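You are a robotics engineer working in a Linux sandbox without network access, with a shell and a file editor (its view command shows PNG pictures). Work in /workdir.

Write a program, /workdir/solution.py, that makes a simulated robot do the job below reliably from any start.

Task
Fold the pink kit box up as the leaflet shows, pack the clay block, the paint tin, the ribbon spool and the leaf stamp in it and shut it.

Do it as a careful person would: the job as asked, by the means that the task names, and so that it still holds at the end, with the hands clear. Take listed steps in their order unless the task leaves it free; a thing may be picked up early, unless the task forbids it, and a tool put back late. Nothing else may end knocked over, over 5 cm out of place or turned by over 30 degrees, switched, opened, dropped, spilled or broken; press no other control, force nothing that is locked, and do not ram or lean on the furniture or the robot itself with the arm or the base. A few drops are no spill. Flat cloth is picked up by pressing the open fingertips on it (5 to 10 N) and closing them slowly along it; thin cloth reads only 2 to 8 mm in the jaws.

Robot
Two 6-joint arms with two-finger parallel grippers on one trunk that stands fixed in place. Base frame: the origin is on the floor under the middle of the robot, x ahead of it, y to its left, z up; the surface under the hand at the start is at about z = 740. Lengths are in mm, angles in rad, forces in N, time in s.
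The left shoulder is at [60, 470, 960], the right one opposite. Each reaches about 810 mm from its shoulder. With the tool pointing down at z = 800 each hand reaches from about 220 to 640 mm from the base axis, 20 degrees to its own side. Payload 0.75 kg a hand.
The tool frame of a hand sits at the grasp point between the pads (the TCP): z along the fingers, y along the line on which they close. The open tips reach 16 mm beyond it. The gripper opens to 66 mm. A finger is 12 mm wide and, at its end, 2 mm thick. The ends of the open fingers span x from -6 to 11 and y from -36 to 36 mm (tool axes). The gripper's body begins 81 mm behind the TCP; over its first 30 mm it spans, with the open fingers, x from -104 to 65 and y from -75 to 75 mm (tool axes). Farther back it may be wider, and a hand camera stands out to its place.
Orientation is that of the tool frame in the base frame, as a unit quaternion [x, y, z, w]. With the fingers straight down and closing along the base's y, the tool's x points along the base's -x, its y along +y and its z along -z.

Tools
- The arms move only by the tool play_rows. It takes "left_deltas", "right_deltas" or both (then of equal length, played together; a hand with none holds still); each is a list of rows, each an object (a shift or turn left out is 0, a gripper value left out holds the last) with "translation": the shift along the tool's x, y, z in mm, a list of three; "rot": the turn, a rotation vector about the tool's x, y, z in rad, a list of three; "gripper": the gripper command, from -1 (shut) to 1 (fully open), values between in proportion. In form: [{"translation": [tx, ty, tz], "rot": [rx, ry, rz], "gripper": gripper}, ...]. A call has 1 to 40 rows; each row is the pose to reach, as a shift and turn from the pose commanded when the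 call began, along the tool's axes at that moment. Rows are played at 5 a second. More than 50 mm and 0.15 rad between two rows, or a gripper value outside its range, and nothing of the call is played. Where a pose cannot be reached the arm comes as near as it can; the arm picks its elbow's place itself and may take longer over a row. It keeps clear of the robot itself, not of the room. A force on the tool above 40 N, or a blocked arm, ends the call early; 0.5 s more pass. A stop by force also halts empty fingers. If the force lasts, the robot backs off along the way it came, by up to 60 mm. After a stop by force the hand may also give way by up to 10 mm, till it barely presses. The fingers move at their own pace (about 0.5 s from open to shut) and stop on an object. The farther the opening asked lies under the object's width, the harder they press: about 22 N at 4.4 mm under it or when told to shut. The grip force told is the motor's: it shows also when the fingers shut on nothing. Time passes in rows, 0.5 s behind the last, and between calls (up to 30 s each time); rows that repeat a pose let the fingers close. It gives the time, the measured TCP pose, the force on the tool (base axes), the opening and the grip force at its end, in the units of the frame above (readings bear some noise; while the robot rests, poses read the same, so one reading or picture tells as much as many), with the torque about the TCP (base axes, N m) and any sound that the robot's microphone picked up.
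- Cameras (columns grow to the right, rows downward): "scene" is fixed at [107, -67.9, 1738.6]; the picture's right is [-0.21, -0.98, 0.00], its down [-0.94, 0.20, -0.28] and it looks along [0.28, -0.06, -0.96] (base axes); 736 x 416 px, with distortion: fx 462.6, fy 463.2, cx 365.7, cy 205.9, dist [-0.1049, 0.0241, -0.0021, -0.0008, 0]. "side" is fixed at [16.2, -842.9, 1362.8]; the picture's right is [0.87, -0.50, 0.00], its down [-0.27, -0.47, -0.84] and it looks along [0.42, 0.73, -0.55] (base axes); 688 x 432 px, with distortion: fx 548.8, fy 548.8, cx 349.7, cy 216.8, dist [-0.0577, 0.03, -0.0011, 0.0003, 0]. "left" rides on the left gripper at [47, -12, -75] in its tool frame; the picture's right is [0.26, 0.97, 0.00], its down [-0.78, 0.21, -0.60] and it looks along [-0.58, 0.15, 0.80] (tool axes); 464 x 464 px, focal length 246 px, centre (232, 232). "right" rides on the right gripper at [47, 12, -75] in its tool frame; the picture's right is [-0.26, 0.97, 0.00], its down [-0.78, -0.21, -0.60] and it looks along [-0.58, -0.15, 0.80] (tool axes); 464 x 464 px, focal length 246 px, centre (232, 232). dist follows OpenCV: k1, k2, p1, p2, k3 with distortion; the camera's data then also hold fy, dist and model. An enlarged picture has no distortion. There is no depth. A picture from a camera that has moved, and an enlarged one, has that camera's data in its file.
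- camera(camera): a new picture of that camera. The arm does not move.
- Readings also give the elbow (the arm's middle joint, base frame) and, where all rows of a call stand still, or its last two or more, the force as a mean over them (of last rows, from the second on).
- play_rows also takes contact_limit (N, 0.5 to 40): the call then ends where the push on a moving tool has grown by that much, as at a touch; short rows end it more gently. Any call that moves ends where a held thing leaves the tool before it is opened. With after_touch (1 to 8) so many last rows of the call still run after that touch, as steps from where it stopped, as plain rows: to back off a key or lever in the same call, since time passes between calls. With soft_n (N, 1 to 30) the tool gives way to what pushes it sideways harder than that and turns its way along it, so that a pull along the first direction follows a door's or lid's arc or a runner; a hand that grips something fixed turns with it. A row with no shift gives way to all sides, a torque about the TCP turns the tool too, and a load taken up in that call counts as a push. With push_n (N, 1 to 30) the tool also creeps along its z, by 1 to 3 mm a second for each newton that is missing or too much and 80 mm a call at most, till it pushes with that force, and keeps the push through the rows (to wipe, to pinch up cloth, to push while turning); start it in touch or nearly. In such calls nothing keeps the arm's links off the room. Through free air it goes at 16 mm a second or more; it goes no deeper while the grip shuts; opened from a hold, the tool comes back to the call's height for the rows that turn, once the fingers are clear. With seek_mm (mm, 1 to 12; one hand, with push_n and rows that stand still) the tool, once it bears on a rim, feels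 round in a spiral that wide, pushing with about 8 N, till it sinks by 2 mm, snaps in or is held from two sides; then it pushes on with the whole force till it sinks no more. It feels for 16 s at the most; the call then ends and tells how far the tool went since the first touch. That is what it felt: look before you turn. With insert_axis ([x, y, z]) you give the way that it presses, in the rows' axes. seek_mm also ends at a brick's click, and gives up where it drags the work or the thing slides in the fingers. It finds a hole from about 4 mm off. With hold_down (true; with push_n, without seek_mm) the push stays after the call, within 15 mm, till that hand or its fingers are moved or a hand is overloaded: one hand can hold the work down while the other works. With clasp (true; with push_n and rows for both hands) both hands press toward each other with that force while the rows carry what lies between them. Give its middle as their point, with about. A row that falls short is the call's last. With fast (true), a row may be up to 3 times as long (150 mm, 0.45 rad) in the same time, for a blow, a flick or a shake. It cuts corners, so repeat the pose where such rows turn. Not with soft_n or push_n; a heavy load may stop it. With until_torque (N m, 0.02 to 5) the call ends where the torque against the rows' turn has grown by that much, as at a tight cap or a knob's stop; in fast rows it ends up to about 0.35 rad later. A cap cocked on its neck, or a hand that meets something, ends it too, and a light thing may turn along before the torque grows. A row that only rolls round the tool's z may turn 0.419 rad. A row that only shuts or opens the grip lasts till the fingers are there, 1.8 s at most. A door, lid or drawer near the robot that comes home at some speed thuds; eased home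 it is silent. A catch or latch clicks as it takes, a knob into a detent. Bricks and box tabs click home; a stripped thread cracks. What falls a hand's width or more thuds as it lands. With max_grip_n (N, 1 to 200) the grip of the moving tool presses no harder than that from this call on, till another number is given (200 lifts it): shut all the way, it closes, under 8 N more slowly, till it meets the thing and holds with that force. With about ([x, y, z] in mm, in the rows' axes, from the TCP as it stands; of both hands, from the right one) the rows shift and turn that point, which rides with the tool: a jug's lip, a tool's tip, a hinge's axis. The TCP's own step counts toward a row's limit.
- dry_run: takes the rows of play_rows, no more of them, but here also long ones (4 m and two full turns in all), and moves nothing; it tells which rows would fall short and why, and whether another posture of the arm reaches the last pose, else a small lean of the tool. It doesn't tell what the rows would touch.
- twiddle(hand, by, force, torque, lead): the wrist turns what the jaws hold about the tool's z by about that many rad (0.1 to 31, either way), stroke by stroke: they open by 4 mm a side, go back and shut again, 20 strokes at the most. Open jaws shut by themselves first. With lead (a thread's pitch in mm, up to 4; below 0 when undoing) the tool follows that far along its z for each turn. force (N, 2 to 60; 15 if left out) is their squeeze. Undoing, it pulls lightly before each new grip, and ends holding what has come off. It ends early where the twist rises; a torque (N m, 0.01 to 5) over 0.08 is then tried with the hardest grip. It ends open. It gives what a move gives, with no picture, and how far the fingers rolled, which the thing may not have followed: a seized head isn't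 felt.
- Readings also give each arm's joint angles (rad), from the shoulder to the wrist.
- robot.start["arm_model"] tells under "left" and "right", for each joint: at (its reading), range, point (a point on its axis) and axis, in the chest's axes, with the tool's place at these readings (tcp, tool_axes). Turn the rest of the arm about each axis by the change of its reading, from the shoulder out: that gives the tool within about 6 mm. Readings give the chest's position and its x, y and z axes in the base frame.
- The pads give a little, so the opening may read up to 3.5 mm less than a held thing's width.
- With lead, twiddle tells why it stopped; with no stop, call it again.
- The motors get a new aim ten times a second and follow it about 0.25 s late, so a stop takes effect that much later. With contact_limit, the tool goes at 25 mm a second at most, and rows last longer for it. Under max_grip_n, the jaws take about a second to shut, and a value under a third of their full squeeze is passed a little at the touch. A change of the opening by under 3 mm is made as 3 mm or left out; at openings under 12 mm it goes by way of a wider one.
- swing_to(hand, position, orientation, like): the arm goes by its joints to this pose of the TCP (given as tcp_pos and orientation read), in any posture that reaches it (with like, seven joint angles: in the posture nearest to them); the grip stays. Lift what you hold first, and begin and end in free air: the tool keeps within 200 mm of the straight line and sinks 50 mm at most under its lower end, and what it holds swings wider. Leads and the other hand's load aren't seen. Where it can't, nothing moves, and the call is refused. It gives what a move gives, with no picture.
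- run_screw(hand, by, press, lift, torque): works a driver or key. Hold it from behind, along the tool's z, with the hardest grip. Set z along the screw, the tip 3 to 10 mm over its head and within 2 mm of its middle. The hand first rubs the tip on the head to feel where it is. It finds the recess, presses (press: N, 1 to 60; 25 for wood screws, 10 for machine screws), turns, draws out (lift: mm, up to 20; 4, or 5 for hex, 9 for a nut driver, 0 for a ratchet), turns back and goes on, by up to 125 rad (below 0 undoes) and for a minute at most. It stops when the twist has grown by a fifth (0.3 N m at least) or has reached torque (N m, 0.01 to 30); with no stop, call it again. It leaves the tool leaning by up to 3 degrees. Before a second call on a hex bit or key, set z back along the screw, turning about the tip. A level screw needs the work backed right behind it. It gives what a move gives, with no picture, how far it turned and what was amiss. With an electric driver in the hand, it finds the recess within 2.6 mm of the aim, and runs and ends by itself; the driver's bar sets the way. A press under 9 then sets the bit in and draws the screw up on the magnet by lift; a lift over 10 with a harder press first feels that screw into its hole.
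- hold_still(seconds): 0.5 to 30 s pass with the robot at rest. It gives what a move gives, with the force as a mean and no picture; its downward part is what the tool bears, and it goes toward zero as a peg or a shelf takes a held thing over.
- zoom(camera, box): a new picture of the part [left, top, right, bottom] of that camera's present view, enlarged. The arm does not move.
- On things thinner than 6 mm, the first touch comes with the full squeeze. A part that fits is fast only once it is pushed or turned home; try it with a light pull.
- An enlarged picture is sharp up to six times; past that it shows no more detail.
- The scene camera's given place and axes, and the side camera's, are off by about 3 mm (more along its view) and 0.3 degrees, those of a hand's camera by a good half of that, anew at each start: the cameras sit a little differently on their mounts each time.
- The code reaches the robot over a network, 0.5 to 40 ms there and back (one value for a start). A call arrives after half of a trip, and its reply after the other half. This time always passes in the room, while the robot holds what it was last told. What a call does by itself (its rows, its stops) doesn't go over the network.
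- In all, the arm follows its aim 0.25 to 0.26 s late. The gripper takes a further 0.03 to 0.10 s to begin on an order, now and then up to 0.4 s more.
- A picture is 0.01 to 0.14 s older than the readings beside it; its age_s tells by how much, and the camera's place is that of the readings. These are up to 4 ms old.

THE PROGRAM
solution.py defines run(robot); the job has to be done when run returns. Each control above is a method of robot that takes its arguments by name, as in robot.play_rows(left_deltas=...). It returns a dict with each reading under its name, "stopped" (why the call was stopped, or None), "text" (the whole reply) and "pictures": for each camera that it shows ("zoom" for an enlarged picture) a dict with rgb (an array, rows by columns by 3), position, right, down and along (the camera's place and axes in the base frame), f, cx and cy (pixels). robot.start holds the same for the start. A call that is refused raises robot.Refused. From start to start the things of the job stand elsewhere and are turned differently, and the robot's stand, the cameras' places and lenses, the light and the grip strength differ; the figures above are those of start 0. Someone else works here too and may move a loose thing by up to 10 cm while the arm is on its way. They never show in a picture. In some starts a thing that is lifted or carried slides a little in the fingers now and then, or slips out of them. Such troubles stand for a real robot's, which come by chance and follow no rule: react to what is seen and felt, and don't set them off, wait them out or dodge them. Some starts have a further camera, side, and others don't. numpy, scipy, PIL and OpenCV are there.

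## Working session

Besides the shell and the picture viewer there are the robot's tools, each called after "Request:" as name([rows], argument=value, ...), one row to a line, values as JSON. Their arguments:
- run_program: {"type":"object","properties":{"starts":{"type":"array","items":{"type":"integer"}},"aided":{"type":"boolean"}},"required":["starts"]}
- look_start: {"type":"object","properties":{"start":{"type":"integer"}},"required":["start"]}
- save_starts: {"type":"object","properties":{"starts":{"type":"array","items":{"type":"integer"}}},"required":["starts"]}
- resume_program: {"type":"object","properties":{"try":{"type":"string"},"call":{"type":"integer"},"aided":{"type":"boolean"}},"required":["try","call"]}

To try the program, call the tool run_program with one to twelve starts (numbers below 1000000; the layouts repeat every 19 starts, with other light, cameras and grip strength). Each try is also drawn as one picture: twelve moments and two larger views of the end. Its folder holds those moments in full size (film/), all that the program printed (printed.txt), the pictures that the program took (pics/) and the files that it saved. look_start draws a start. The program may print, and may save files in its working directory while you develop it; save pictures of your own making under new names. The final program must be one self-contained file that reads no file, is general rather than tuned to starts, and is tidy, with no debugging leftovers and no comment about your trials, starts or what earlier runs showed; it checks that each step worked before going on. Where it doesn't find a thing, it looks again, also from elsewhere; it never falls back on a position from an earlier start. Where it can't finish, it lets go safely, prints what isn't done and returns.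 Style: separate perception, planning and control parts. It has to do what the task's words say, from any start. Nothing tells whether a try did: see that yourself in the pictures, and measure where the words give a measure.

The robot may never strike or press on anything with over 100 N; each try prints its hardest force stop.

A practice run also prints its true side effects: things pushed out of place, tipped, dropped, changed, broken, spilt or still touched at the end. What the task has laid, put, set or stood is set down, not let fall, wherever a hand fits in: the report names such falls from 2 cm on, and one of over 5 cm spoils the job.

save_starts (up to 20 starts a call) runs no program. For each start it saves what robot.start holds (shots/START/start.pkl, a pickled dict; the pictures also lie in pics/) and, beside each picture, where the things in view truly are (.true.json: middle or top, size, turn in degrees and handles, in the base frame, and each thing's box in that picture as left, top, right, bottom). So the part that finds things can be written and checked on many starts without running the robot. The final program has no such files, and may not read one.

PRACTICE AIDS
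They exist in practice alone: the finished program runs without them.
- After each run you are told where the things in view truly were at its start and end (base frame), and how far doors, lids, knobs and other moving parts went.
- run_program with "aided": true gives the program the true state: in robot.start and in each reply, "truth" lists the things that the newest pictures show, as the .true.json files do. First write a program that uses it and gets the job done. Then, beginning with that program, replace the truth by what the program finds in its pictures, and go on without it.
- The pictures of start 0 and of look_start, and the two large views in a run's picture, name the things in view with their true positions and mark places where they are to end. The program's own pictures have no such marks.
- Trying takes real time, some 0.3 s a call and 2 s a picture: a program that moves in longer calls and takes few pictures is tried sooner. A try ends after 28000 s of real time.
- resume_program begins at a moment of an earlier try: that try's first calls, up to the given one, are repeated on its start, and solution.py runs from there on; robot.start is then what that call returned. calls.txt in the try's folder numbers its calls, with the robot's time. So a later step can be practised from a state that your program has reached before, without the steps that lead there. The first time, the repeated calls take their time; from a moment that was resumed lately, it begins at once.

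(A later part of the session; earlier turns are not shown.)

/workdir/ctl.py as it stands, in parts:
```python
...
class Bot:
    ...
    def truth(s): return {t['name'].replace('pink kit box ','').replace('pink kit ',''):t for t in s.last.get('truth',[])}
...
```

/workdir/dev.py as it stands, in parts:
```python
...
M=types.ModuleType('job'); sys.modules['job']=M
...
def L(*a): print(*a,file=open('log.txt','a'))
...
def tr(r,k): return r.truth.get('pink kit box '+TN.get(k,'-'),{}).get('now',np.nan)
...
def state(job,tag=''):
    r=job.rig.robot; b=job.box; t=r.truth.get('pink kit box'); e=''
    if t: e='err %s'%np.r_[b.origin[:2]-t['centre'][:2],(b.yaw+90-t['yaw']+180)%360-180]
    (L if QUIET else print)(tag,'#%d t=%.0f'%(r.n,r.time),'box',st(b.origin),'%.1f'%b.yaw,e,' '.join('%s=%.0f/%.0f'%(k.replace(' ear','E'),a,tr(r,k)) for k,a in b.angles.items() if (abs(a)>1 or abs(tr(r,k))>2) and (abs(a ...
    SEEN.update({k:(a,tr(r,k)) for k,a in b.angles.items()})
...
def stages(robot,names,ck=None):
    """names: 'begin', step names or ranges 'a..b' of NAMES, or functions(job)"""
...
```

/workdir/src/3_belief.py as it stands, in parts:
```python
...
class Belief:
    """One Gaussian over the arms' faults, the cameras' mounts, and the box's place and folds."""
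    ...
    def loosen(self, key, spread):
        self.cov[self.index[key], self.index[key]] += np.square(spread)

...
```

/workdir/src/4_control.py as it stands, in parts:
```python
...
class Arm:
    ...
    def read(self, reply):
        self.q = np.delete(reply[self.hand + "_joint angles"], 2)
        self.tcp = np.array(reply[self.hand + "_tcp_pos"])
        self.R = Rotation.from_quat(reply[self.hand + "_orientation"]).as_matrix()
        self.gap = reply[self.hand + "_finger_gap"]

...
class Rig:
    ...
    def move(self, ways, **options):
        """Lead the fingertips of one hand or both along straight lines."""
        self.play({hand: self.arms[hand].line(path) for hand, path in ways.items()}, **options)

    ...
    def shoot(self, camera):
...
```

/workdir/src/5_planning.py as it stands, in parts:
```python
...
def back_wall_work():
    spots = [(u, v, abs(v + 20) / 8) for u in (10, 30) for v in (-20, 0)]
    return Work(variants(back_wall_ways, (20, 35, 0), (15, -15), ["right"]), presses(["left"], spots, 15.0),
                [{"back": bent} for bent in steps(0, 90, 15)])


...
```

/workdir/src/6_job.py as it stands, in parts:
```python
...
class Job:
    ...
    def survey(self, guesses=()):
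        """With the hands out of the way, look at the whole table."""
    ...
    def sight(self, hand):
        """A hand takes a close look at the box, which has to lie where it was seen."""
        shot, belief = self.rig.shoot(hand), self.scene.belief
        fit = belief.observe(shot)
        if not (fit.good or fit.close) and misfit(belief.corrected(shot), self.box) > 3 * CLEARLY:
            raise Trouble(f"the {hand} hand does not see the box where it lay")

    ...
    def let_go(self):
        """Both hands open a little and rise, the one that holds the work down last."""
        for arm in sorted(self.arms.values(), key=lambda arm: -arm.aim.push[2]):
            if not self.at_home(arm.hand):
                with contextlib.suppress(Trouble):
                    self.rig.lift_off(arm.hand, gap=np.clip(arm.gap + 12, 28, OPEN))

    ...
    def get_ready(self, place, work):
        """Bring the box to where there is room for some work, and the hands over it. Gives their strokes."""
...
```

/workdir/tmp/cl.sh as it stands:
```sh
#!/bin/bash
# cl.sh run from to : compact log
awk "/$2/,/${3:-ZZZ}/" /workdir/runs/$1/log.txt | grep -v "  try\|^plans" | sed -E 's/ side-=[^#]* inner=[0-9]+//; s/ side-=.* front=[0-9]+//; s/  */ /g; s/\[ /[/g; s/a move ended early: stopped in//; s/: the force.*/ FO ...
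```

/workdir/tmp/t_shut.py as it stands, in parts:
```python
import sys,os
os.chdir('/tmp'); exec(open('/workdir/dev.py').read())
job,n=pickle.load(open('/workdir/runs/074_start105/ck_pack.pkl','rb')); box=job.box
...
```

View /workdir/tmp/a.png

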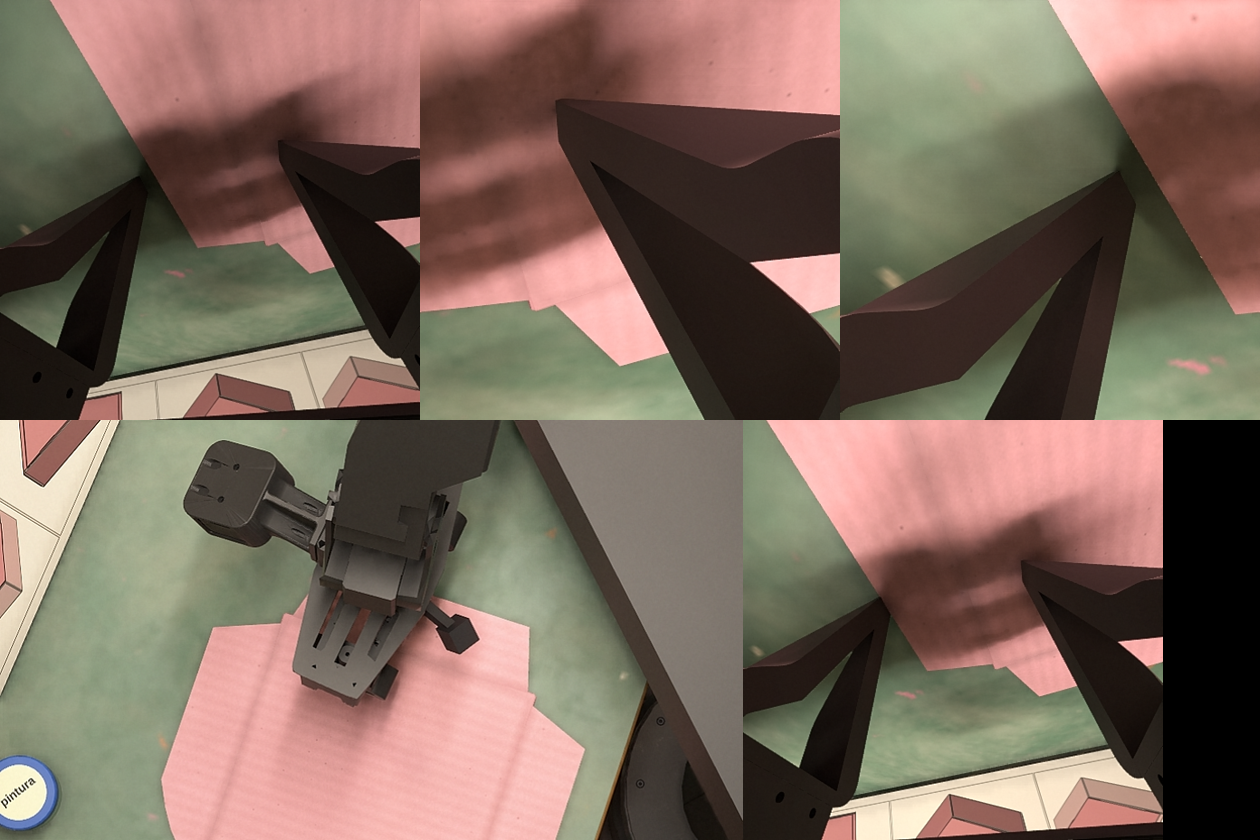

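```bash
cd /workdir; cat > solution.py <<'EOF'
exec(open('/workdir/dev.py').read())
def mk(P,replant,F=6.0):
    def edge_ways(way, out, width, twist, force=14, feel=()):
        edge, planted = -force * out, -F * UP
        ways = [way(width + 7, 66, P, 0, 6), way(width + 7, 8, P, 0, 6, step=20), way(width + 6, 0, P, 0, 6, planted)._replace(feel=(UP,) if replant!=2 else ())]
        if replant==1: ways += [way(width + 6, 7, P, 0, 6), way(width + 5, 0, P, 0, 6, planted)]
        ways += [way(width, 0, P, 0, 6, edge + planted, 3), way(width, 0, P, 0, 6, edge + planted * 0.7)._replace(feel=(-out,))]
        ways += [way(width, 0, P, lean * twist, 6, edge + planted * 0.7) for lean in (5, 10, 15)]
        return ways + [way(width - pitch / 10, 0, pitch, 15 * twist, yaw, edge * 0.9 + planted * 0.7)
                   for pitch, yaw in ((P+3, -1), (12+(P-4)/2, -8), (18, -8), (24, -8), (30, -8))]
    return edge_ways
def plant(job):
    r=job.rig.robot; rig=job.rig
    stroke,hold=job.get_ready(M.BACK_PLACE,M.back_wall_work()); state(job,'ready'); rig.move({hold.hand:hold.ways(job.box)})
    for P,rp,F in [(4,0,6),(7,0,6),(4,1,6),(7,1,6),(10,1,6),(7,2,6),(4,0,6),(7,0,6),(4,1,6),(7,1,6),(7,0,10),(7,1,4)]:
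        M.edge_ways=mk(P,rp,F); L('X MODE',P,rp,F)
        ways=stroke.ways(job.box); rig.move({'right':ways[:1]}); job.scene.belief.loosen('box',[3,3,2]); job.sight('right'); ways=stroke.ways(job.box)
        n=13+2*(rp==1)+8
        try:
            rig.stroke(stroke.hand,ways[:n],hold.hand); rig.shoot('right'); rig.shoot('scene'); L('X got',tr(r,'back'),tr(r,'lid'),r.truth['pink kit box lid flap']['centre'][2])
            w=ways[n-1]; a=w._replace(tip=w.tip-25*job.box.u,push=NO_FORCE); rig.stroke('right',[a,a._replace(tip=a.tip+50*UP)],'left')
        except Trouble as e:
            L('X',e); job.let_go(); job.survey(); stroke,hold=job.get_ready(M.BACK_PLACE,M.back_wall_work()); rig.move({hold.hand:hold.ways(job.box)})
def run(robot):
    stages(robot,[sync,plant],'/workdir/runs/074_start103/ck_bear+.pkl')
EOF
```

```text
(no output)
```

Request:
resume_program(try="074_start103", call=257, aided=true)

```text
start 103: the program ran to its end; ended at 805 s after 131 calls; force stops 3, the hardest at 40 N; side effects: kit box is still touched; picture: runs/078_start103/film.png
truly, at the start (base frame, mm): pink kit box middle [308.0, -152.0, 741.0], turned 115.0 degrees; clay block middle [473.0, 78.0, 749.0], turned -78.0 degrees; pink kit box inside top [307.0, -153.0, 743.0], turned 115.0 degrees; paint tin middle [593.0, -47.0, 749.0], turned -110.0 degrees; ribbon spool middle [630.0, -222.0, 749.0], turned -129.0 degrees; leaf stamp middle [657.0, -131.0, 749.0], turned -100.0 degrees; pink kit box left side middle [355.0, -253.0, 741.0], turned to 0.0 degrees (shut 90.0, open 0.0); pink kit box right front ear middle [369.0, -3.0, 741.0], turned to -0.0 degrees (shut 90.0, open 0.0); pink kit box right side middle [262.0, -52.0, 741.0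], turned to 0.0 degrees (shut 90.0, open 0.0); pink kit box left back ear middle [250.0, -301.0, 741.0], turned to 0.0 degrees (shut 90.0, open 0.0); pink kit box left front ear middle [461.0, -204.0, 741.0], turned to -0.0 degrees (shut 90.0, open 0.0); pink kit box front wall middle [414.0, -104.0, 741.0], turned to -0.0 degrees (shut 90.0, open 0.0); pink kit box back wall middle [203.0, -201.0, 741.0], turned to -0.0 degrees (shut 90.0, open 0.0); leaflet middle [443.0, -480.0, 873.0], turned -139.0 degrees; pink kit box wall top middle [439.0, -93.0, 741.0], turned to -0.0 degrees (shut 90.0, open 0.0); pink kit box right back ear middle [158.0, -100.0, 741.0], turned to 0.0 degrees (shut 90.0, open 0.0)
truly, at the end (base frame, mm): pink kit box middle [523.0, 58.0, 741.0], turned 136.0 degrees; clay block middle [591.0, 215.0, 749.0], turned 11.0 degrees; pink kit box inside top [521.0, 57.0, 743.0], turned 136.0 degrees; paint tin middle [549.0, -210.0, 749.0], turned -168.0 degrees; ribbon spool middle [630.0, -222.0, 749.0], turned -129.0 degrees; leaf stamp middle [657.0, -131.0, 749.0], turned -100.0 degrees; pink kit box inner wall middle [581.0, 119.0, 766.0], turned to 90.9 degrees (shut 90.0, open 0.0); pink kit box right side middle [460.0, 119.0, 766.0], turned to 89.1 degrees (shut 90.0, open 0.0); pink kit box front wall middle [586.0, 124.0, 766.0], turned to 89.4 degrees (shut 90.0, open 0.0); pink kit box wall top middle [584.0, 122.0, 790.0], turned to 88.3 degrees (shut 90.0, open 0.0); pink kit box left side middle [585.0, -2.0, 766.0], turned to 89.1 degrees (shut 90.0, open 0.0); pink kit box lid flap middle [292.0, -181.0, 742.0], turned to -0.2 degrees (shut 90.0, open 0.0); pink kit box right back ear middle [419.0, 37.0, 766.0], turned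 to 92.3 degrees (shut 90.0, open 0.0); pink kit box left back ear middle [505.0, -46.0, 766.0], turned to 93.0 degrees (shut 90.0, open 0.0); pink kit box back wall middle [442.0, -25.0, 741.0], turned to 0.1 degrees (shut 90.0, open 0.0); pink kit box lid middle [365.0, -105.0, 742.0], turned to -0.0 degrees (shut 90.0, open 0.0)
truly, parts that move: pink kit box left side turns from 90 (shut) to 0 (open) degrees: 0 at the start, 0 to 89.2 on the way, 89.1 at the end; pink kit box right front ear turns from 90 (shut) to 0 (open) degrees: -0 at the start, -0 to -0 on the way, -0 at the end; pink kit box right side turns from 90 (shut) to 0 (open) degrees: 0 at the start, 0 to 89.1 on the way, 89.1 at the end; pink kit box left back ear turns from 90 (shut) to 0 (open) degrees: 0 at the start, 0 to 93.6 on the way, 93 at the end; pink kit box left front ear turns from 90 (shut) to 0 (open) degrees: -0 at the start, -0 to -0 on the way, -0 at the end; pink kit box front wall turns from 90 (shut) to 0 (open) degrees: -0 at the start, -0 to 89.5 on the way, 89.4 at the end; pink kit box back wall turns from 90 (shut) to 0 (open) degrees: -0 at the start, -0.3 to 3.2 on the way, 0.1 at the end; pink kit box wall top turns from 90 (shut) to 0 (open) degrees: -0 at the start, -0 to 89.2 on the way, 88.3 at the end
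sync cpu1 #260 t=599 box [398.  335.8] 45.7 err [2.9 4.  0.7] 
ready #263 t=606 box [397.6 335.8] 45.5 err [2.5 3.7 0.5] 
plant cpu13 #388 t=805 box [411.1 326.8] 46.0 err [-1.2  1.6  0. ]
```

```bash
cd /workdir; W=135 tmp/cl.sh 078_start103 'X MODE' | grep -v "^look\|^chose\|^thing\|^pair" | sed 's/gap [0-9]* //g; s/ g[0-9]*//g' | awk '/^X MODE/{n=0} {n++; if ($1=="X"||$1=="T"|| n>2 && $0!~/^#[0-9]* L/) print}' | cut -c1-120 | head -75
```

```text
X MODE 4 0 6
#267 R [69 361] z5 miss [-1 -1 3. ] F-8,-0,18 L [405 331] z2 miss [-4 1 -0] F0,1,20 B[393 337 135. ]
#268 R [78 361. ] z8 miss [0 1 2] F-12,-0,-2 L [405 331] z2 miss [-4 1 -0] F2,10,19 B[393 337 135. ]
#269 R [88. 355] z50 miss [6 4 4] F1,0,-4 L [405 331] z2 miss [-4. 1 -0] F2,13,20 B[393 337 135. ]
Xot 0 -0 742.0
#272 R [55 355] z93 miss [2. 0 1] F-1,1,-3 L [405 331] z2 miss [-3 1 -0] F-0,11,19 B[393 337 135. ]
X MODE 7 0 6
#275 R [69 363] z7 miss [-1 -2 3] F-8,1,22 L [405 332] z2 miss [-3 1 -0] F-0,5,18 B[393 337 135. ]
#276 R [79 363] z10 miss [1 0 3] F-11,-0,-1 L [406 332] z2 miss [-3 1 -0] F4,4,19 B[394 338. 135. ]
T STOP  row 12 (L hand) FORCE
#277 R [77 356] z23 miss [-0 -0 0] F-3,0,1 L [409 333] z4 miss [0. -0. -0] F-1,3,-0 B[398 335 136. ]
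X  row 12 (L hand) FORCE
#279 R [76 357] z71 miss [-0 -1 -2] F-1,1,-5 B[398 325 136. ]
#283 R [-86. 453] z243 miss [-0. -1 3] F1,-0,-5 B[398 325 136. ]
#286 R [77 359] z72 miss [3. 0 2. ] F-5,0,1 B[398 325 136. ]
X MODE 4 1 6
#291 R [74 358] z5 miss [-0 -2 3] F-4,-2,25 L [411 322] z2 miss [-3 1 -0] F0,3,17 B[398 325 136. ]
#292 R [84 356] z5 miss [0 1 -0] F-12,-1,-2 L [411 322] z2 miss [-3 1 -0] F3,5,18 B[398 325 136. ]
#293 R [87 349] z47 miss [1 1 0] F-7,0,-4 L [415 321] z2 miss [-0 4 -0] F3,8,19 B[403 326. 137. ] back=3 lid=5
Xot 3 4 770.0
#296 R [60 349] z93 miss [0 0 1] F-1,1,-4 L [415 321] z2 miss [-0 4 -0] F1,-0,20 B[403 326. 137. ]
X MODE 7 1 6
#299 R [81 359] z7 miss [0 -0 3] F-6,1,17 L [415 321] z2 miss [-0 4 -0] F2,-0,18 B[403 326. 137. ]
#300 R [89 359] z7 miss [1 0 0] F-15,-0,-2 L [415 322] z2 miss [-0. 4 -0] F5,-1,23 B[403 326. 137. ]
#301 R [90 352] z45 miss [1 -1. -0] F-10,-1,-4 L [418 322] z2 miss [2 6 -0] F5,3,18 B[408. 326. 137.] back=3 lid=4
Xot 2 4 767.0
#304 R [65. 352] z93 miss [1. 0 1] F-1,1,-4 L [418 322] z2 miss [2 6 -0] F3,-7,19 B[408. 326. 137.]
X MODE 10 1 6
#307 R [82 361] z8 miss [-1. -3 3] F-8,0,27 L [418 322] z2 miss [2 6 -0] F3,-6,17 B[408. 326. 137.]
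#308 R [92 359] z9 miss [0 1. 0] F-16,-0,-2 L [418 322] z2 miss [2 6 -0] F5,1,19 B[408. 326. 137.]
T STOP  row 11 (L hand) FORCE
#309 R [91 353] z21 miss [0 -0 -0] F-0,1,-1 L [420 323] z4 miss [0 -0 0] F1,-2,0 B[411 323 137. ]
X  row 11 (L hand) FORCE
#311 R [89 353] z71 miss [-0 -0 -2] F-1,0,-4 B[411 315 138. ]
#315 R [-84 454] z242 miss [1 -1. 2] F1,0,-6 B[411 315 138. ]
#324 R [71 360] z74 miss [1 2 2] F-5,-1,2 B[392 338 134. ]
X MODE 7 2 6
T STOP  row 9 (R hand) FORCE
#329 R [75 358] z7 miss [-0 -0 0. ] F10,-0,2 L [405 334] z2 miss [0 0 -0] F-1,12,0 B[392 338 134. ]
X  row 9 (R hand) FORCE
#331 R [67 358] z72 miss [-5 -4 -1] F-1,-0,-5 B[393 327 135. ]
#335 R [-87 453] z241 miss [-0 -2 1] F5,-3,2 B[393 327 135. ]
#338 R [69 354] z71 miss [0 -1 1] F-6,-0,2 B[393 327 135. ]
X MODE 4 0 6
#343 R [70 354] z5 miss [1 -1 3] F-3,-1,16 L [404 323] z1 miss [-4 0 -1] F-0,-1,21 B[393 327 135. ]
#344 R [86. 352] z11 miss [6 6 6] F-2,0,-2 L [404 323] z1 miss [-4 0 -1. ] F3,-0,22 B[393 327 135. ]
#345 R [91 345] z51 miss [4 4. 5] F-1,-0,-4 L [404 323] z1 miss [-4 0 -0] F1,10,19 B[393 327 135. ]
Xot 0 -0 742.0
#348 R [54. 346] z93 miss [1. -0 1] F-1,2,-4 L [404 323] z1 miss [-4 0 -1. ] F-1,4,20 B[393 327 135. ]
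X MODE 7 0 6
#351 R [68 354. ] z7 miss [-1 -2 3] F-6,0,23 L [404 324. ] z1 miss [-4 0 -1] F-1,4,19 B[393 328 135. ]
#352 R [86 353] z13 miss [6 6 6] F-3,-0,-1 L [404 324] z1 miss [-4 0 -1. ] F3,-1,22 B[393 328 135. ]
#353 R [92 346] z51 miss [5 4 5] F-1,1,-4 L [404 324] z1 miss [-4 0. -1. ] F2,-0,20 B[393 328 135. ]
Xot 0 -0 742.0
#356 R [54 347. ] z94 miss [1 -0 1] F-1,1,-4 L [404 324] z1 miss [-4 0 -1. ] F-1,1,20 B[393 328 135. ]
X MODE 4 1 6
#359 R [71. 353] z5 miss [0. -0 3] F-4,-1,19 L [404 324] z1 miss [-4. -0. -0] F-1,0,18 B[393 328 135. ]
#360 R [79 352] z6 miss [1 2 1] F-15,-1,-1 L [405 324] z2 miss [-3 1. -0] F4,3,18 B[394 328 135. ]
#361 R [82 346] z46 miss [0 0. 0] F-8,-2,-3 L [409 324. ] z1 miss [-0 3 -0] F3,1,19 B[398 328 135. ] back=3 lid=4
Xot 2 4 767.0
#364 R [55 347] z93 miss [1 0. 0] F-1,1,-4 L [409 324] z1 miss [-0 3 -0] F2,-0,20 B[399 328 135. ]
X MODE 7 1 6
#367 R [75 355] z7 miss [-0 -1 3] F-6,0,21 L [409 324] z1 miss [-0 3 -0] F2,-1,18 B[399 328 135. ]
#368 R [84 354] z7 miss [0 1 -0] F-13,-0,-2 L [409 324] z2 miss [-0 3 -0] F4,8,19 B[399 328 135. ]
#369 R [86 348] z46 miss [0 -0 -0. ] F-7,-0,-3 L [413 324] z2 miss [2 6 -0] F5,-2,19 B[404 328 136. ] back=2 lid=5
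Xot 2 4 767.0
#372 R [61 348] z94 miss [1 0 1] F-1,1,-4 L [413 324] z2 miss [2 6. -0] F3,-2,20 B[404 328 136. ]
X MODE 7 0 10
#375 R [79 358] z7 miss [0 -2 3] F-4,-0,26 L [413 324] z2 miss [2 5 -0] F3,-2,19 B[404 328 136. ]
#376 R [88 357] z9 miss [1. 0 2. ] F-14,0,0 L [413 324] z2 miss [2. 6. -0] F5,9,18 B[404 328 136. ]
#377 R [88 349] z43 miss [-1 -1 -3] F-12,-1,-4 L [415 324] z2 miss [3 7 -0] F5,-4,19 B[407 328 136. ] lid=4
Xot 1 4 762.0
#380 R [65 351] z93 miss [1 -0 0] F-1,1,-4 L [415 324] z2 miss [3 7 -0] F2,5,19 B[407 328 136. ]
X MODE 7 1 4
#383 R [83 355] z7 miss [-1 -0 3] F-11,-1,20 L [415 324] z2 miss [4. 7 -0] F3,1,16 B[407 328 136. ]
```

```bash
cd /workdir; for s in runs/074_start*; do echo "== $s"; cut -c1-130 $s/printed.txt | sed 's/; the comm.*//' | head -12; done; W=135 tmp/cl.sh 078_start103 'X MODE 7 1 4' | tail -4
```

```text
== runs/074_start100
setting the paint tin aside: the paint tin is not in the grip
shutting the lid: the box is not to be seen
shutting the lid: a move ended early: stopped in row 16 (right hand): the force on the tool passed its limit at 40 N (the readings
setting the leaf stamp aside: the leaf stamp is not in the grip
setting the leaf stamp aside: the leaf stamp is not in the grip
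setting the leaf stamp aside: the leaf stamp is not in the grip
setting the leaf stamp aside: the leaf stamp is not in the grip
setting the leaf stamp aside: the leaf stamp is not in the grip
shutting the lid: the box would not be moved into place
shutting the lid did not work
FAILED in shut #539 t=1270 box [299.1 296. ] 62.6 err [-0.2 -0.8 -0.4] back=37/42 lid=58/52 flap=76/74 backE+=92/93 wing+=94/87 wi
== runs/074_start101
lifting the lid: no hand can take the paint tin to its place
lifting the lid: no hand can take the paint tin to its place
lifting the lid: no hand can take the paint tin to its place
lifting the lid: no hand can take the paint tin to its place
lifting the lid did not work
FAILED in lift #337 t=795 box [413.9 309.7] 48.1 err [1.7 3.7 0.1] 
== runs/074_start102
finished
== runs/074_start103
raising the right-hand wall: a move ended early: stopped in row 13 (right hand): the force on the tool passed its limit at 40 N (t
raising the right-hand wall: a move ended early: stopped in row 8 (right hand): the force on the tool passed its limit at 40 N (th
raising the back wall: the card did not follow the right hand
raising the back wall: the card did not follow the right hand
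raising the back wall: the card did not follow the right hand
raising the back wall: the card did not follow the right hand
raising the back wall: the card did not follow the right hand
raising the back wall: the card did not follow the right hand
raising the back wall did not work
FAILED in wall #355 t=787 box [404.3 312.3] 46.9 err [1.8 3.  0.9] lid=5/15
== runs/074_start104
packing the things: a move ended early: stopped in row 5 (right hand): the held thing left the tool
packing the things: the leaf stamp is not to be found
packing the things: the leaf stamp is not to be found
packing the things: the leaf stamp is not to be found
packing the things: the leaf stamp is not to be found
packing the things: the leaf stamp is not to be found
packing the things: the leaf stamp is not to be found
packing the things: the leaf stamp is not to be found
packing the things: the leaf stamp is not to be found
packing the things: the leaf stamp is not to be found
packing the things: the leaf stamp is not to be found
packing the things did not work
== runs/074_start105
packing the things: the ribbon spool is not in the grip
shutting the lid: the lid does not go down
shutting the lid: a move ended early: stopped in row 6 (left hand): the held thing left the tool
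finished
== runs/074_start106
setting the ribbon spool aside: the ribbon spool is not in the grip
setting the ribbon spool aside: the ribbon spool is not in the grip
folding the flap: a move ended early: stopped in row 12 (right hand): the force on the tool passed its limit at 44 N (the readings
finished
== runs/074_start107
finished
== runs/074_start108
finished
== runs/074_start109
finished
#384 R [92 353] z8 miss [-0 2 1] gap 65 F-15,-1,-1 g0 L [415 324] z2 miss [3 7 -0] gap 0 F6,-4,19 g25 B[407 328 136. ]
#385 R [93 348] z45 miss [-0 -0 -0] gap 65 F-10,1,-4 g0 L [418 324] z1 miss [5 9 -0] gap 0 F7,8,18 g26 B[410 328 136. ] back=2 lid=4
X got 2 4 767.0
#388 R [68 349] z93 miss [1. 0 1] gap 65 F-1,1,-4 g0 L [418 324] z2 miss [5 9 -0] gap 0 F2,9,17 g24 B[410 328 136. ]
```

```bash
cd /workdir; cat src/3*.py | sed -n '1,175p'
```

```text
def table_grid(middle, reach, spacing, z):
    """A square of points at the level z; rows run along x and columns along y."""
    offsets = np.arange(-round(reach / spacing), round(reach / spacing) + 1) * spacing
    return np.stack(np.meshgrid(middle[0] + offsets, middle[1] + offsets, [z], indexing="ij"), -1)[:, :, 0]


TABLE_MIDDLE = on_table(250, 380)


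def find_box(view, box, twist):
    """Search the whole table for a box that is folded like this one, and turned from it by `twist` at most."""
    spacing, half = 4.0, 95
    grid = table_grid(TABLE_MIDDLE, 620, spacing, TABLE_Z)
    evidence = view.sample(view.pink.astype(np.float32) - view.green, grid)
    best = (-np.inf, box)
    for yaw in box.yaw + np.arange(-twist, twist, 4):
        shape = np.zeros((2 * half + 1,) * 2, np.float32)
        for outline in box.moved(box.x, box.y, yaw).outlines().values():
            shadow = view.origin + (outline - view.origin) * (TABLE_Z - view.origin[2]) / (outline - view.origin)[:, 2:]
            cv2.fillPoly(shape, [np.round((shadow - box.origin)[:, 1::-1] / spacing + half).astype(np.int32)], 1.0)
        _, score, _, (column, row) = cv2.minMaxLoc(cv2.matchTemplate(evidence, shape, cv2.TM_CCORR))
        if score > best[0]:
            best = (score, box.moved(*grid[row + half, column + half, :2], yaw))
    return best[1]


# ---- the things and the leaflet in a picture

PINK = (2.37, 1.52, 1.9)  # the card's colour as a multiple of the table's
LIKE = 0.75               # the likeness from which a thing counts as found
SHADOW_WIDTH = 18


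def balanced(view):
    """The picture's colours as multiples of the table's nearby, with the pink card made to look like table."""
    if view.green.sum() + view.pink.sum() < 2000:
        raise Trouble("a picture shows neither the table nor the box")
    colours = view.smooth / np.median(np.vstack([view.smooth[view.green], view.smooth[view.pink] / PINK]), 0)
    light, share = (cv2.GaussianBlur(np.float32(layer), (0, 0), SHADOW_WIDTH * view.focal[0] / (view.origin[2] - TABLE_Z))
                    for layer in (colours.mean(2) * view.green, view.green))
    colours *= ((share + 0.02) / (light + 0.02))[..., None]
    colours[view.pink] = 1.0
    colours[colours.max(2) < 0.8] = 0.8
    return colours.astype(np.float32)


def standing_out(colours):
    """A balanced picture with all that is brighter than the table, or of another hue, made white."""
    logs = np.log(colours)
    level = logs.mean(2, keepdims=True)
    difference = np.linalg.norm(logs - level, axis=2, keepdims=True) + np.maximum(level, 0)
    return np.float32(1 + np.interp(difference, (0.2, 0.45), (0, 1)) * (np.array(WHITE) - 1))


def drawing(thing, spacing, slant):
    """A thing's top, with a strip of table around it. A fallen thing's sides, seen at a slant, are drawn too."""
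    grid = table_grid((0, 0), thing.radius + (14 if thing.fallen else 1 if thing.kind.round else 4), spacing, 0.0)
    picture = np.ones(grid.shape, np.float32)
    depths = np.linspace(0, thing.kind.size[2], 4) if thing.fallen else [0]
    for (shape, length, width, offset, colour), depth in itertools.product(thing.kind.patches, depths):
        local = (grid - depth * slant) @ turn(UP, thing.yaw)
        x, y = np.abs(local[..., 0]), np.abs(local[..., 1] - offset)
        outside = (np.maximum(x - length / 2, y - width / 2) if shape == "box"
                   else (np.hypot(x / length, y / width) - 0.5) * width)
        cover = np.clip(0.5 - outside / max(spacing, 2), 0, 1)[..., None]
        picture += cover * (colour - picture)
    return picture


def find_thing(view, thing, reach, vacant=None):
    """The best likeness of a thing within reach of its place, and how like it is. vacant(points) tells where it can lie."""
    colours = standing_out(balanced(view)) if thing.fallen else balanced(view)
    top, yaws = thing.foot[2] + thing.kind.size[2], np.arange(0, 180 if thing.fallen else 360, 12)
    for spacing in (3.0, 1.0):
        grid = table_grid(thing.foot, reach + max(thing.kind.size) + 6 * bool(thing.fallen), spacing, top)
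        top_view, found = view.sample(colours, grid, outside=1.0), []
        free = vacant(grid) if vacant else np.ones(grid.shape[:2])
        for yaw in [0] if thing.kind.round else yaws:
            pattern = drawing(thing._replace(yaw=yaw), spacing, (view.origin - thing.foot) / (view.origin[2] - top))
            middles = (slice(len(pattern) // 2, -(len(pattern) // 2)),) * 2
            scores = cv2.matchTemplate(top_view, pattern, cv2.TM_CCOEFF_NORMED)
            gain = cv2.matchTemplate(top_view, pattern, cv2.TM_CCOEFF) / (pattern.var((0, 1)).sum() * len(pattern) ** 2)
            _, score, _, (column, row) = cv2.minMaxLoc(scores * np.clip(gain / 0.45, 0, 1) * free[middles])
            found.append((score, yaw, *grid[middles][row, column, :2]))
        score, yaw, *middle = max(found)
        thing, reach, yaws = thing._replace(foot=np.r_[middle, thing.foot[2]], yaw=yaw), 0, yaw + np.arange(-10, 11, 2)
    return thing, score


def find_again(view, thing, reach):
    """A thing near its place: the right way up if it looks so, and else as it was last seen to lie."""
    seen, likeness = find_thing(view, thing._replace(fallen=0), reach)
    return find_thing(view, thing, reach) if thing.fallen and likeness < LIKE else (seen, likeness)


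def find_edge(view):
    """How far across the table its left edge lies."""
    acrosses = np.arange(60.0, 300.0, 2.0)
    grid = np.array([[on_table(along, across) for along in np.arange(240, WALL - 20, 4.0)] for across in acrosses])
    table = view.sample(view.green | view.pink, grid).mean(1)
    return acrosses[np.argmin(np.cumsum(table - table.max() / 3))]


def brink(edge):
    """Points that stand for the drop beside the table."""
    return np.array([on_table(along, across, 2) for along in np.arange(0, WALL, 6) for across in edge + 3 - np.arange(0, 60, 8)])


def find_leaflet(view, edge):
    """Points on the leaflet, which leans back from its foot line; none where it is not seen."""
    grid = table_grid(TABLE_MIDDLE, 520, 4.0, TABLE_Z)
    colours = view.sample(balanced(view), grid)
    paper = (colours.min(2) > 1.35) & (grid @ ALONG < WALL - 40) & (grid @ ACROSS > edge + 200)
    labels, count = ndimage.label(ndimage.binary_opening(ndimage.binary_fill_holes(paper), iterations=2))
    sizes = np.bincount(labels.ravel(), minlength=2)
    if count == 0 or sizes[1:].max() < 1000:
        return NOTHING
    shadow = grid[labels == 1 + sizes[1:].argmax()]
    backs = [turn(UP, angle) @ ACROSS for angle in np.arange(-30, 30.5, 0.5)]
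    back = max(backs, key=lambda way: np.sum(shadow @ way < np.min(shadow @ way) + 16))
    foot = shadow[shadow @ back < np.min(shadow @ back) + 16]
    side = np.cross(UP, back)
    corner = TABLE_Z * UP + np.min(foot @ back) * back + np.max(foot @ side) * side
    rise = np.cos(LEAFLET_LEAN) * UP + np.sin(LEAFLET_LEAN) * back
    return np.array([corner - a * side + b * rise for a in range(-6, 430, 12) for b in range(0, 301, 12)])


# ---- what all pictures so far have shown

CLEARLY = 60  # a difference in misfit that is more than noise


def hand_error(hand, q, faults):
    """How a hand truly stands against its reading: a shift, and a turn about the TCP.

    The faults are the joints' zero offsets, the sag of shoulder and elbow, and a fixed shift and turn.
    """
    read = forward(hand, q)
    sag = -faults[6:8] * read.jacobian[2, 1:3] / 500
    true = forward(hand, q + faults[:6] + np.r_[0, sag, 0, 0, 0])
    return np.r_[true.tcp - read.tcp, rotvec(true.R @ read.R.T)] + faults[8:]


class Belief:
    """One Gaussian over the arms' faults, the cameras' mounts, and the box's place and folds."""

    ARM = np.r_[np.radians([1.3, 0.6, 0.6, 4, 1.5, 4, 0.4, 0.4]), 3, 3, 3, np.radians([0.4] * 3)]
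    HAND_MOUNT = np.r_[1.8, 1.8, 1.8, np.radians([0.2] * 3)]
    SCENE_MOUNT = np.r_[3, 3, 6, np.radians([0.3] * 3)]
    NOISE = {"scene": np.r_[0.5, 0.5, 0.5, np.radians([0.02] * 3)],
             **dict.fromkeys(HANDS, np.r_[0.8, 0.8, 0.8, np.radians([0.15] * 3)])}

    def __init__(self):
        spreads = {"left": self.ARM, "right": self.ARM, "left camera": self.HAND_MOUNT,
                   "right camera": self.HAND_MOUNT, "scene camera": self.SCENE_MOUNT,
                   "box": np.ones(3), **{name: [0.2] for name in PANELS}}
        ends = np.cumsum([len(spread) for spread in spreads.values()])
        self.index = {key: np.arange(end - len(spread), end) for (key, spread), end in zip(spreads.items(), ends)}
        self.mean = np.zeros(ends[-1])
        self.cov = np.diag(np.concatenate(list(spreads.values())) ** 2)

    def reset(self, key, value, spread):
        index = self.index[key]
        self.mean[index] = value
        self.cov[index], self.cov[:, index] = 0.0, 0.0
        self.cov[index, index] = np.square(spread)

    def expect(self, box, spread):
        self.reset("box", [box.x, box.y, box.yaw], [spread, spread, spread / 3])

    def know(self, folds):
        """Take these folds as given; the box's place was fitted to others, and is the less certain."""
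        for name, angle in folds.items():
```

```bash
cd /workdir; cat > tmp/zmiss.py <<'EOF'
import re,glob,sys,numpy as np
for d in sorted(glob.glob('runs/%s_start*'%sys.argv[1])):
    out={'left':[],'right':[]}
    for l in open(d+'/log.txt'):
        if not l.startswith('#'): continue
        ms=re.findall(r'(left|right) n=\d+ tip \[([^\]]*)\] z([-\d.]+) miss \[([^\]]*)\] gap ([-\d.]+) F([-\d]+),([-\d]+),([-\d]+)',l)
        if len(ms)!=1: continue
        h,t,z,m,g,fx,fy,fz=ms[0]
        if float(z)<12 and float(g)<2 and int(fz)>12: out[h].append('%.1f/%s'%(float(m.split()[2]),fz))
    print(d[-3:],' | '.join(h[0]+' '+' '.join(v) for h,v in out.items()))
EOF
python3 tmp/zmiss.py 074
```

```text
100 l 1.2/27 -0.9/26 0.5/26 0.8/21 1.2/27 -0.5/28 -0.3/24 0.4/28 | r -1.1/25 -0.7/23 -0.7/19 -0.4/25 0.2/23
101 l 1.8/27 -0.3/26 0.4/25 0.6/24 0.6/27 0.3/21 0.3/25 | r 1.3/20 0.5/28 0.3/21 0.4/26 0.3/26
102 l -0.4/21 -3.4/23 -2.7/28 -2.8/18 -3.0/24 -3.3/24 -2.6/25 -2.4/22 | r -0.0/26 1.0/27 1.7/26 0.6/26 0.9/22
103 l 0.6/26 0.1/26 -0.2/26 -0.8/22 -0.8/20 -0.8/22 -0.9/22 -0.6/21 -0.9/21 | r 5.1/27 3.5/34 4.4/26 3.9/28
104 l 1.5/24 -0.6/22 0.7/23 0.5/23 0.5/24 -0.0/24 0.4/25 0.6/25 | r -0.2/22 -0.7/26 0.8/24 0.3/25 0.6/22
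105 l -1.0/24 -2.3/22 -1.5/28 -2.4/18 -2.3/24 -2.0/21 -1.6/24 -1.6/26 | r 0.4/23 0.3/27 0.7/22 0.3/26 1.2/25
106 l 0.4/22 -0.7/23 -0.3/27 -0.5/23 -0.4/27 -0.5/25 -0.2/22 -0.5/25 -0.4/24 | r -1.9/13 1.2/25 1.1/29 2.1/20 1.5/29 1.6/22
107 l -0.5/20 -3.0/23 -1.2/24 -1.3/19 -1.1/24 -2.3/22 -2.2/27 -1.2/25 | r -0.1/24 -0.2/28 -0.5/22 0.2/24 0.3/22
108 l 1.6/26 0.9/25 0.6/25 -0.8/23 -0.1/22 0.3/24 0.6/21 0.5/26 | r 0.8/21 0.7/30 1.0/20 0.6/26 0.9/21
109 l -3.2/22 -5.0/22 -2.5/24 -1.6/22 -1.4/28 -2.8/24 -2.8/20 -2.0/25 | r 1.1/22 1.2/31 0.7/21 1.3/28 1.5/22
```

```bash
cd /workdir; cat src/3*.py | sed -n '175,340p'; sed -n '/^def by_pad/,/^def holding_spots/p' src/5*.py
```

```text
        for name, angle in folds.items():
            self.reset(name, angle, 0.4)
            self.loosen("box", [1.5, 1.5, 0.3])

    def loosen(self, key, spread):
        self.cov[self.index[key], self.index[key]] += np.square(spread)

    def spread(self, key):
        return np.sqrt(self.cov[self.index[key], self.index[key]])

    @property
    def box(self):
        return Box(*self.mean[self.index["box"]], {name: self.mean[self.index[name][0]] for name in PANELS})

    def hand_error(self, hand, q):
        return hand_error(hand, q, self.mean[self.index[hand]])

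    def camera_error(self, camera, q, state):
        mount = state[self.index[camera + " camera"]]
        if camera not in HANDS:
            return mount
        return hand_error(camera, q, state[self.index[camera]]) + (mount.reshape(2, 3) @ forward(camera, q).R.T).ravel()

    def corrected(self, shot):
        return shot.view.shifted(shot.pivot, self.camera_error(shot.camera, shot.q, self.mean))

    def observe(self, shot):
        """Learn from the box's outline in a picture, if that fits. Gives the fit."""
        loose = [name for name in PANELS if self.spread(name)[0] > 0.5]
        index = np.concatenate([self.index[key] for key in ["box"] + loose])

        def unknowns(state):
            return np.r_[self.camera_error(shot.camera, shot.q, state), state[index]]

        expected, angles = unknowns(self.mean), self.box.angles
        H = np.column_stack([(unknowns(self.mean + step) - expected) / 1e-4 for step in np.eye(len(self.mean)) * 1e-4])
        prior = H @ self.cov @ H.T + np.diag(np.r_[self.NOISE[shot.camera], [0.01] * 3, [0.7] * len(loose)] ** 2)

        def place(values):
            values = expected + values
            return Box(*values[6:9], angles | dict(zip(loose, values[9:]))), shot.view.shifted(shot.pivot, values[:6])

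        fit = fit_outline(shot.view, place, prior)
        if fit.good:
            gain = self.cov @ H.T @ np.linalg.inv(prior)
            self.mean += gain @ fit.values
            self.cov -= gain @ (prior - np.linalg.inv(np.linalg.inv(prior) + fit.information)) @ gain.T
        return fit

    def choose(self, shots, guesses, most_twist=0):
        """Go on with the first guess about the folds, or with one that explains the pictures clearly better.

        Given the most by which the box may have turned, it is also searched for anew unless it fits closely.
        Says whether it fitted in all the pictures.
        """
        trials = []
        for twist in sorted({0, most_twist}):
            for folds in guesses:
                trial = copy.deepcopy(self)
                for name, angle in folds.items():
                    trial.reset(name, angle, 12)
                if twist:
                    trial.expect(find_box(trial.corrected(shots[0]), trial.box, twist), 8)
                fits = [trial.observe(shot) for shot in shots]
                cost = sum(misfit(trial.corrected(shot), trial.box) for shot in shots)
                trials.append((cost + CLEARLY * bool(trials), fits, trial))
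            _, fits, chosen = min(trials, key=lambda entry: entry[0])
            if all(fit.good and fit.close for fit in fits):
                break
        self.mean, self.cov = chosen.mean, chosen.cov
        return all(fit.good for fit in fits)


Shot = namedtuple("Shot", "camera view q pivot")  # a view, with the joints and TCP as read if it is a hand's


class Scene:
    """What is known of the table: its edge, the box, the four things and the leaflet."""

    def __init__(self):
        self.belief, self.edge, self.leaflet = Belief(), None, NOTHING
        self.loose, self.packed = {}, {}  # the things outside the tray, and those in it in the box's axes
        self.most_twist = 180             # how far the box may be turned from how it was last seen

    @property
    def box(self):
        return self.belief.box

    @property
    def things(self):
        box = self.box
        return self.loose | {name: thing._replace(foot=box.at(*thing.foot), yaw=thing.yaw + box.yaw)
                             for name, thing in self.packed.items()}

    def forget(self, name):
        self.loose.pop(name, None)
        self.packed.pop(name, None)

    def note(self, thing):
        box = self.box
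        self.forget(thing.name)
        if box.angles["inner"] > 80 and box.room_left(thing) > 0:
            self.packed[thing.name] = thing._replace(foot=box.local(thing.foot), yaw=thing.yaw - box.yaw)
        else:
            self.loose[thing.name] = thing

    def fixtures(self):
        return np.vstack([self.leaflet, brink(self.edge)]) if self.edge else self.leaflet

    def obstacles(self, without=None):
        return np.vstack([self.fixtures()] + [thing.cloud() for name, thing in self.things.items() if name != without])

    def take_in(self, shot, guesses):
        """Learn from a picture of the whole table. Says whether the box was found."""
        if not self.belief.choose([shot], guesses, self.most_twist):
            return False
        view, self.most_twist = self.belief.corrected(shot), 60
        self.edge = self.edge or find_edge(view)
        if not len(self.leaflet):
            self.leaflet = find_leaflet(view, self.edge)
        self.note_things(view, TABLE_MIDDLE, 400)
        return True

    def note_things(self, view, middle, reach):
        """Find each thing where it was, or else within reach of a point. One that is hidden keeps its place."""
        lost = [name for name in KINDS if name not in self.things]
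        for name, thing in self.things.items():
            if name in self.packed and self.box.angles["back"] + self.box.angles["lid"] > 60:
                continue
            seen, likeness = find_again(view, thing, 9)
            if likeness > LIKE:
                self.note(seen)
                continue
            lost.append(name)
            if view.sample(view.pink | view.green, thing.cloud()).mean() > 0.7:
                self.forget(name)
        middle = np.r_[middle[:2], TABLE_Z]
        found = self.look_for([Thing(name, middle) for name in lost], view, reach)
        self.look_for([Thing(name, middle, fallen=fallen) for name in lost if name not in found
                       for fallen in range(1, len(ways_to_lie(KINDS[name])))], view, reach)

    def look_for(self, things, view, reach):
        """Note the best likeness of each thing within reach, if that is a good one. Gives the names of those."""
        finds, noted = [find_thing(view, thing, reach, partial(self.vacant, thing.name)) for thing in things], []
        for seen, likeness in sorted(finds, key=lambda find: -find[1]):
            if likeness > LIKE and seen.name not in noted and self.vacant(seen.name, seen.foot):
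                self.note(seen._replace(foot=np.r_[seen.foot[:2], self.box.floor(seen.foot)]))
                noted.append(seen.name)
        return noted

    def vacant(self, name, points):
        """Which of these points are on the table, and not taken by any thing but this one."""
        others = np.reshape([thing.foot for thing in self.things.values() if thing.name != name], (-1, 3))
        return (points @ ALONG > -20) & (points @ ACROSS > self.edge - 4) & (gaps_to(others, points) > 30)

    def shows(self, shot, folds):
        """Whether a picture shows these creases bent about so far, rather than lying as they did."""
        view, box = self.belief.corrected(shot), self.box

        def least(parts):
            return min(misfit(view, box.bent({name: box.angles[name] + part * (angle - box.angles[name])
                                              for name, angle in folds.items()})) for part in parts)

        return least((0.6, 0.8, 1.0, 1.2)) < least((0.0, 0.15, 0.3)) + CLEARLY
def by_pad(pad, closing, R, gap, push=NO_FORCE, step=ROW_SHIFT):
    """The way that brings the tip of the finger behind `closing` to a point."""
    jaw = R[:, 1] * np.sign(R[:, 1] @ closing)
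    return Way(pad + jaw * gap / 2, R, gap, push, step)


def press_ways(box, spot, closing, pitch, lean, flip, force):
    """Shut fingers come down on a spot of the flat card and press."""
    R = tool_axes(box.R @ heading(closing), pitch, lean, flip)
    tip = box.at(*spot, CARD + 6 * abs(R[2, 0]))
    return [Way(tip + 62 * UP, R, 0), Way(tip + 8 * UP, R, 0, step=20), Way(tip, R, 0, -force * UP, 5)]


def postures(ways, hands, cost=0.0, most=45, **fixed):
    """All the ways of holding shut fingers for a stroke, tilted by no more than `most`."""
    tilts = ((0, 0), (15, 0), (30, 0), (0, 20), (0, -20), (25, 20), (25, -20), (40, 0), (36, 24), (36, -24))
    return [Stroke(hand, partial(ways, closing=closing, pitch=pitch, lean=lean, flip=flip, **fixed),
                   cost + pitch / 10 + abs(lean) / 6)
            for hand, closing, (pitch, lean), flip in itertools.product(hands, range(0, 360, 45), tilts, (1, -1))
            if np.hypot(pitch, lean) <= most]


def presses(hands, spots, force=HOLD_FORCE):
    """All the ways of pressing on one of the spots, which are (u, v, cost)."""
    return [stroke for *spot, cost in spots for stroke in postures(press_ways, hands, cost, spot=spot, force=force)]


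def holding_spots(panel, lifted, us, vs):
```

```bash
cd /workdir
W=125 tmp/cl.sh 074_start100 'STAGE shut' | sed 's/wing-=[0-9]* wing+=[0-9]* //; s/gap [0-9]* //g; s/ g[0-9]*//g' | grep -v "^thing" | head -48
```

```text
STAGE shut
pair ('R', {'along': -25, 'lean': 10, 'flip': 1, 'closing': 0}) ('L', {'along': 30, 'lean': -20, 'flip': -1})
#391 L [356 242] z88 miss [1 1 0] F-0,8,3 B[280. 292 151. ] back=14 flap=74
#392 R [-32 411. ] z94 miss [1 -0 -0] F1,0,4 B[280. 292 151. ] back=14 flap=74
look R 323 1 sur 1 [0 -0 0] [0. -0 0. ] [0 0 -0 -1 2 -1. -0. -0] 
look L 334 0.91 sur 1 [0 0 0] [0 -0 0] [-0 -0 -0. 0 0 -0 -0. 0] 
#395 L [357. 243] z66 miss [3. 1 1] F0,4,3 B[280. 292 151. ] back=14 flap=74
#396 L [351 244] z67 miss [1 -1 1] F2,2,3 B[280. 292 151. ] back=14 flap=74
#397 L [352 238] z54 miss [-3 1 -2] F-2,-2,15 B[282 292. 151. ] back=14 flap=74
#399 R [309 312] z146 miss [0 0 -1] F-11,3,-0 B[284 291 151. ] back=14 lid=49 flap=74
#400 R [310. 312] z145 miss [1 0 -2] F-13,3,-0 B[284 291 151. ] back=14 lid=49 flap=74
#401 R [317 310] z131 miss [0 -1 -3] F-12,2,0 B[284 291 151. ] back=14 lid=55 flap=74
#402 R [324 309] z118 miss [1. -1 -5] F-13,2,0 B[284 291 151. ] back=14 lid=61 flap=74
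#403 L [355 238] z51 miss [-1 4 -5] F3,4,9 B[285. 292. 151.] back=14 lid=60 flap=89
#404 R [330 311] z121 miss [4 -2 6. ] F-20,2,9 B[290 296 155. ] back=14 lid=60 flap=90
#405 R [307 312] z140 miss [-0 -1. -7] F13,-4,-0 B[290 296 155. ] back=14 lid=52 flap=75
#406 L [354 239] z53 miss [-2 2 -4] F-2,-4,14 B[290 296 155. ] back=14 lid=52 flap=74
#407 R [307 312] z141 miss [-0 -1 -6] F11,-3,-1 B[290 296 155. ] back=14 lid=52 flap=74
#408 R [316 311] z130 miss [0 -2 -4] F-13,3,0 B[290 296 155. ] back=14 lid=55 flap=74
#409 R [321 309] z119 miss [-1 -3 -5] F-12,2,1 B[290 296 155. ] back=14 lid=59 flap=74
#410 L [354 239] z51 miss [-1 3. -5] F3,7,12 B[291 295 155. ] back=14 lid=59 flap=92
#411 R [328 310] z117 miss [2 -3 2] F-18,1,6 B[296 299 158. ] back=14 lid=60 flap=94
#412 R [331 308] z102 miss [1 -3 -4] F-14,2,1 B[296 299 158. ] back=14 lid=67 flap=107
#413 R [334 307] z93 miss [0 -4. -3] F-14,3,4 B[296 299 158. ] back=14 lid=70 flap=111
#414 R [336 307] z87 miss [0 -4 0. ] F-19,2,6 B[297. 299 158. ] back=14 lid=73 flap=112
#415 R [340 307] z83 miss [2 -3 5] F-18,3,9 B[299 301 160. ] back=14 lid=76 flap=111
#416 R [342 308] z75 miss [3 -4 6] F-18,-1,11 B[301 303 162. ] back=14 lid=82 flap=109
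#417 R [307 311] z139 miss [-1 0 -8] F12,-3,0 B[300 303 161. ] back=14 lid=83 flap=109
#418 L [356 240] z54 miss [0 3. -3] F-1,-8,12 B[299 304 161. ] back=14 lid=60 flap=82
#419 R [306 311] z139 miss [-1 -0 -8] F12,-4,-0 B[299 304 161. ] back=14 lid=60 flap=74
#420 R [317 308] z135 miss [-1 0 -0] F-12,2,2 B[299 304 161. ] back=14 lid=62 flap=74
#421 R [322 306] z119 miss [-2 -0 -4] F-12,2,-1 B[299 304 161. ] back=14 lid=66 flap=74
#422 L [356 240] z52 miss [0 3 -4] F1,1,9 B[299 304 161. ] back=14 lid=66 flap=78
#423 R [327 305] z112 miss [-2 -0 -2] F-14,3,2 B[300 304 162. ] back=14 lid=68 flap=90
#424 R [330 304] z103 miss [-2 -1 -3] F-15,3,4 B[300 304 162. ] back=14 lid=72 flap=97
#425 R [334. 303] z93 miss [-2 -1 -4. ] F-13,1,4 B[300 304 162. ] back=14 lid=76 flap=103
#426 R [336 302] z83 miss [-2 -1. -4] F-15,2,3 B[300 304 162. ] back=14 lid=80 flap=108
#427 R [338 301] z77 miss [-3 -0 -1] F-20,3,7 B[300 304 162. ] back=14 lid=82 flap=109
#428 R [343. 302.] z74 miss [-0 0 5] F-20,4,11 B[303 307 164. ] back=14 lid=83 flap=108
#429 L [396 211] z96 miss [0 2 -1] F0,-8,-3 B[304 306 164. ] back=14 lid=88 flap=90
#430 R [341 300] z46 miss [-2 -0 -6] F-14,3,8 B[304 306 164. ] back=14 lid=94 flap=86
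#432 R [343 300] z110 miss [-1 0 -2] F-1,0,-4 B[304 306 164. ] back=14 lid=93 flap=87
chose False 6 {'back': 87, 'lid': 92}
#435 L [439 29] z170 miss [1 0 0] F-2,-7,-1 B[304 306 164. ] back=14 lid=93 flap=87
#436 R [-87 452] z240 miss [-2 -1 0] F5,-4,1 B[304 306 164. ] back=14 lid=93 flap=87
chose True 7 {'back': 80, 'lid': 73}
pair ('R', {'along': -25, 'lean': 0, 'flip': 1, 'closing': 0}) ('L', {'along': 50, 'lean': -20, 'flip': -1})
#438 L [362 232] z78 miss [-0 -2 0] F6,10,0 B[304 306 164. ] back=14 lid=93 flap=87
```

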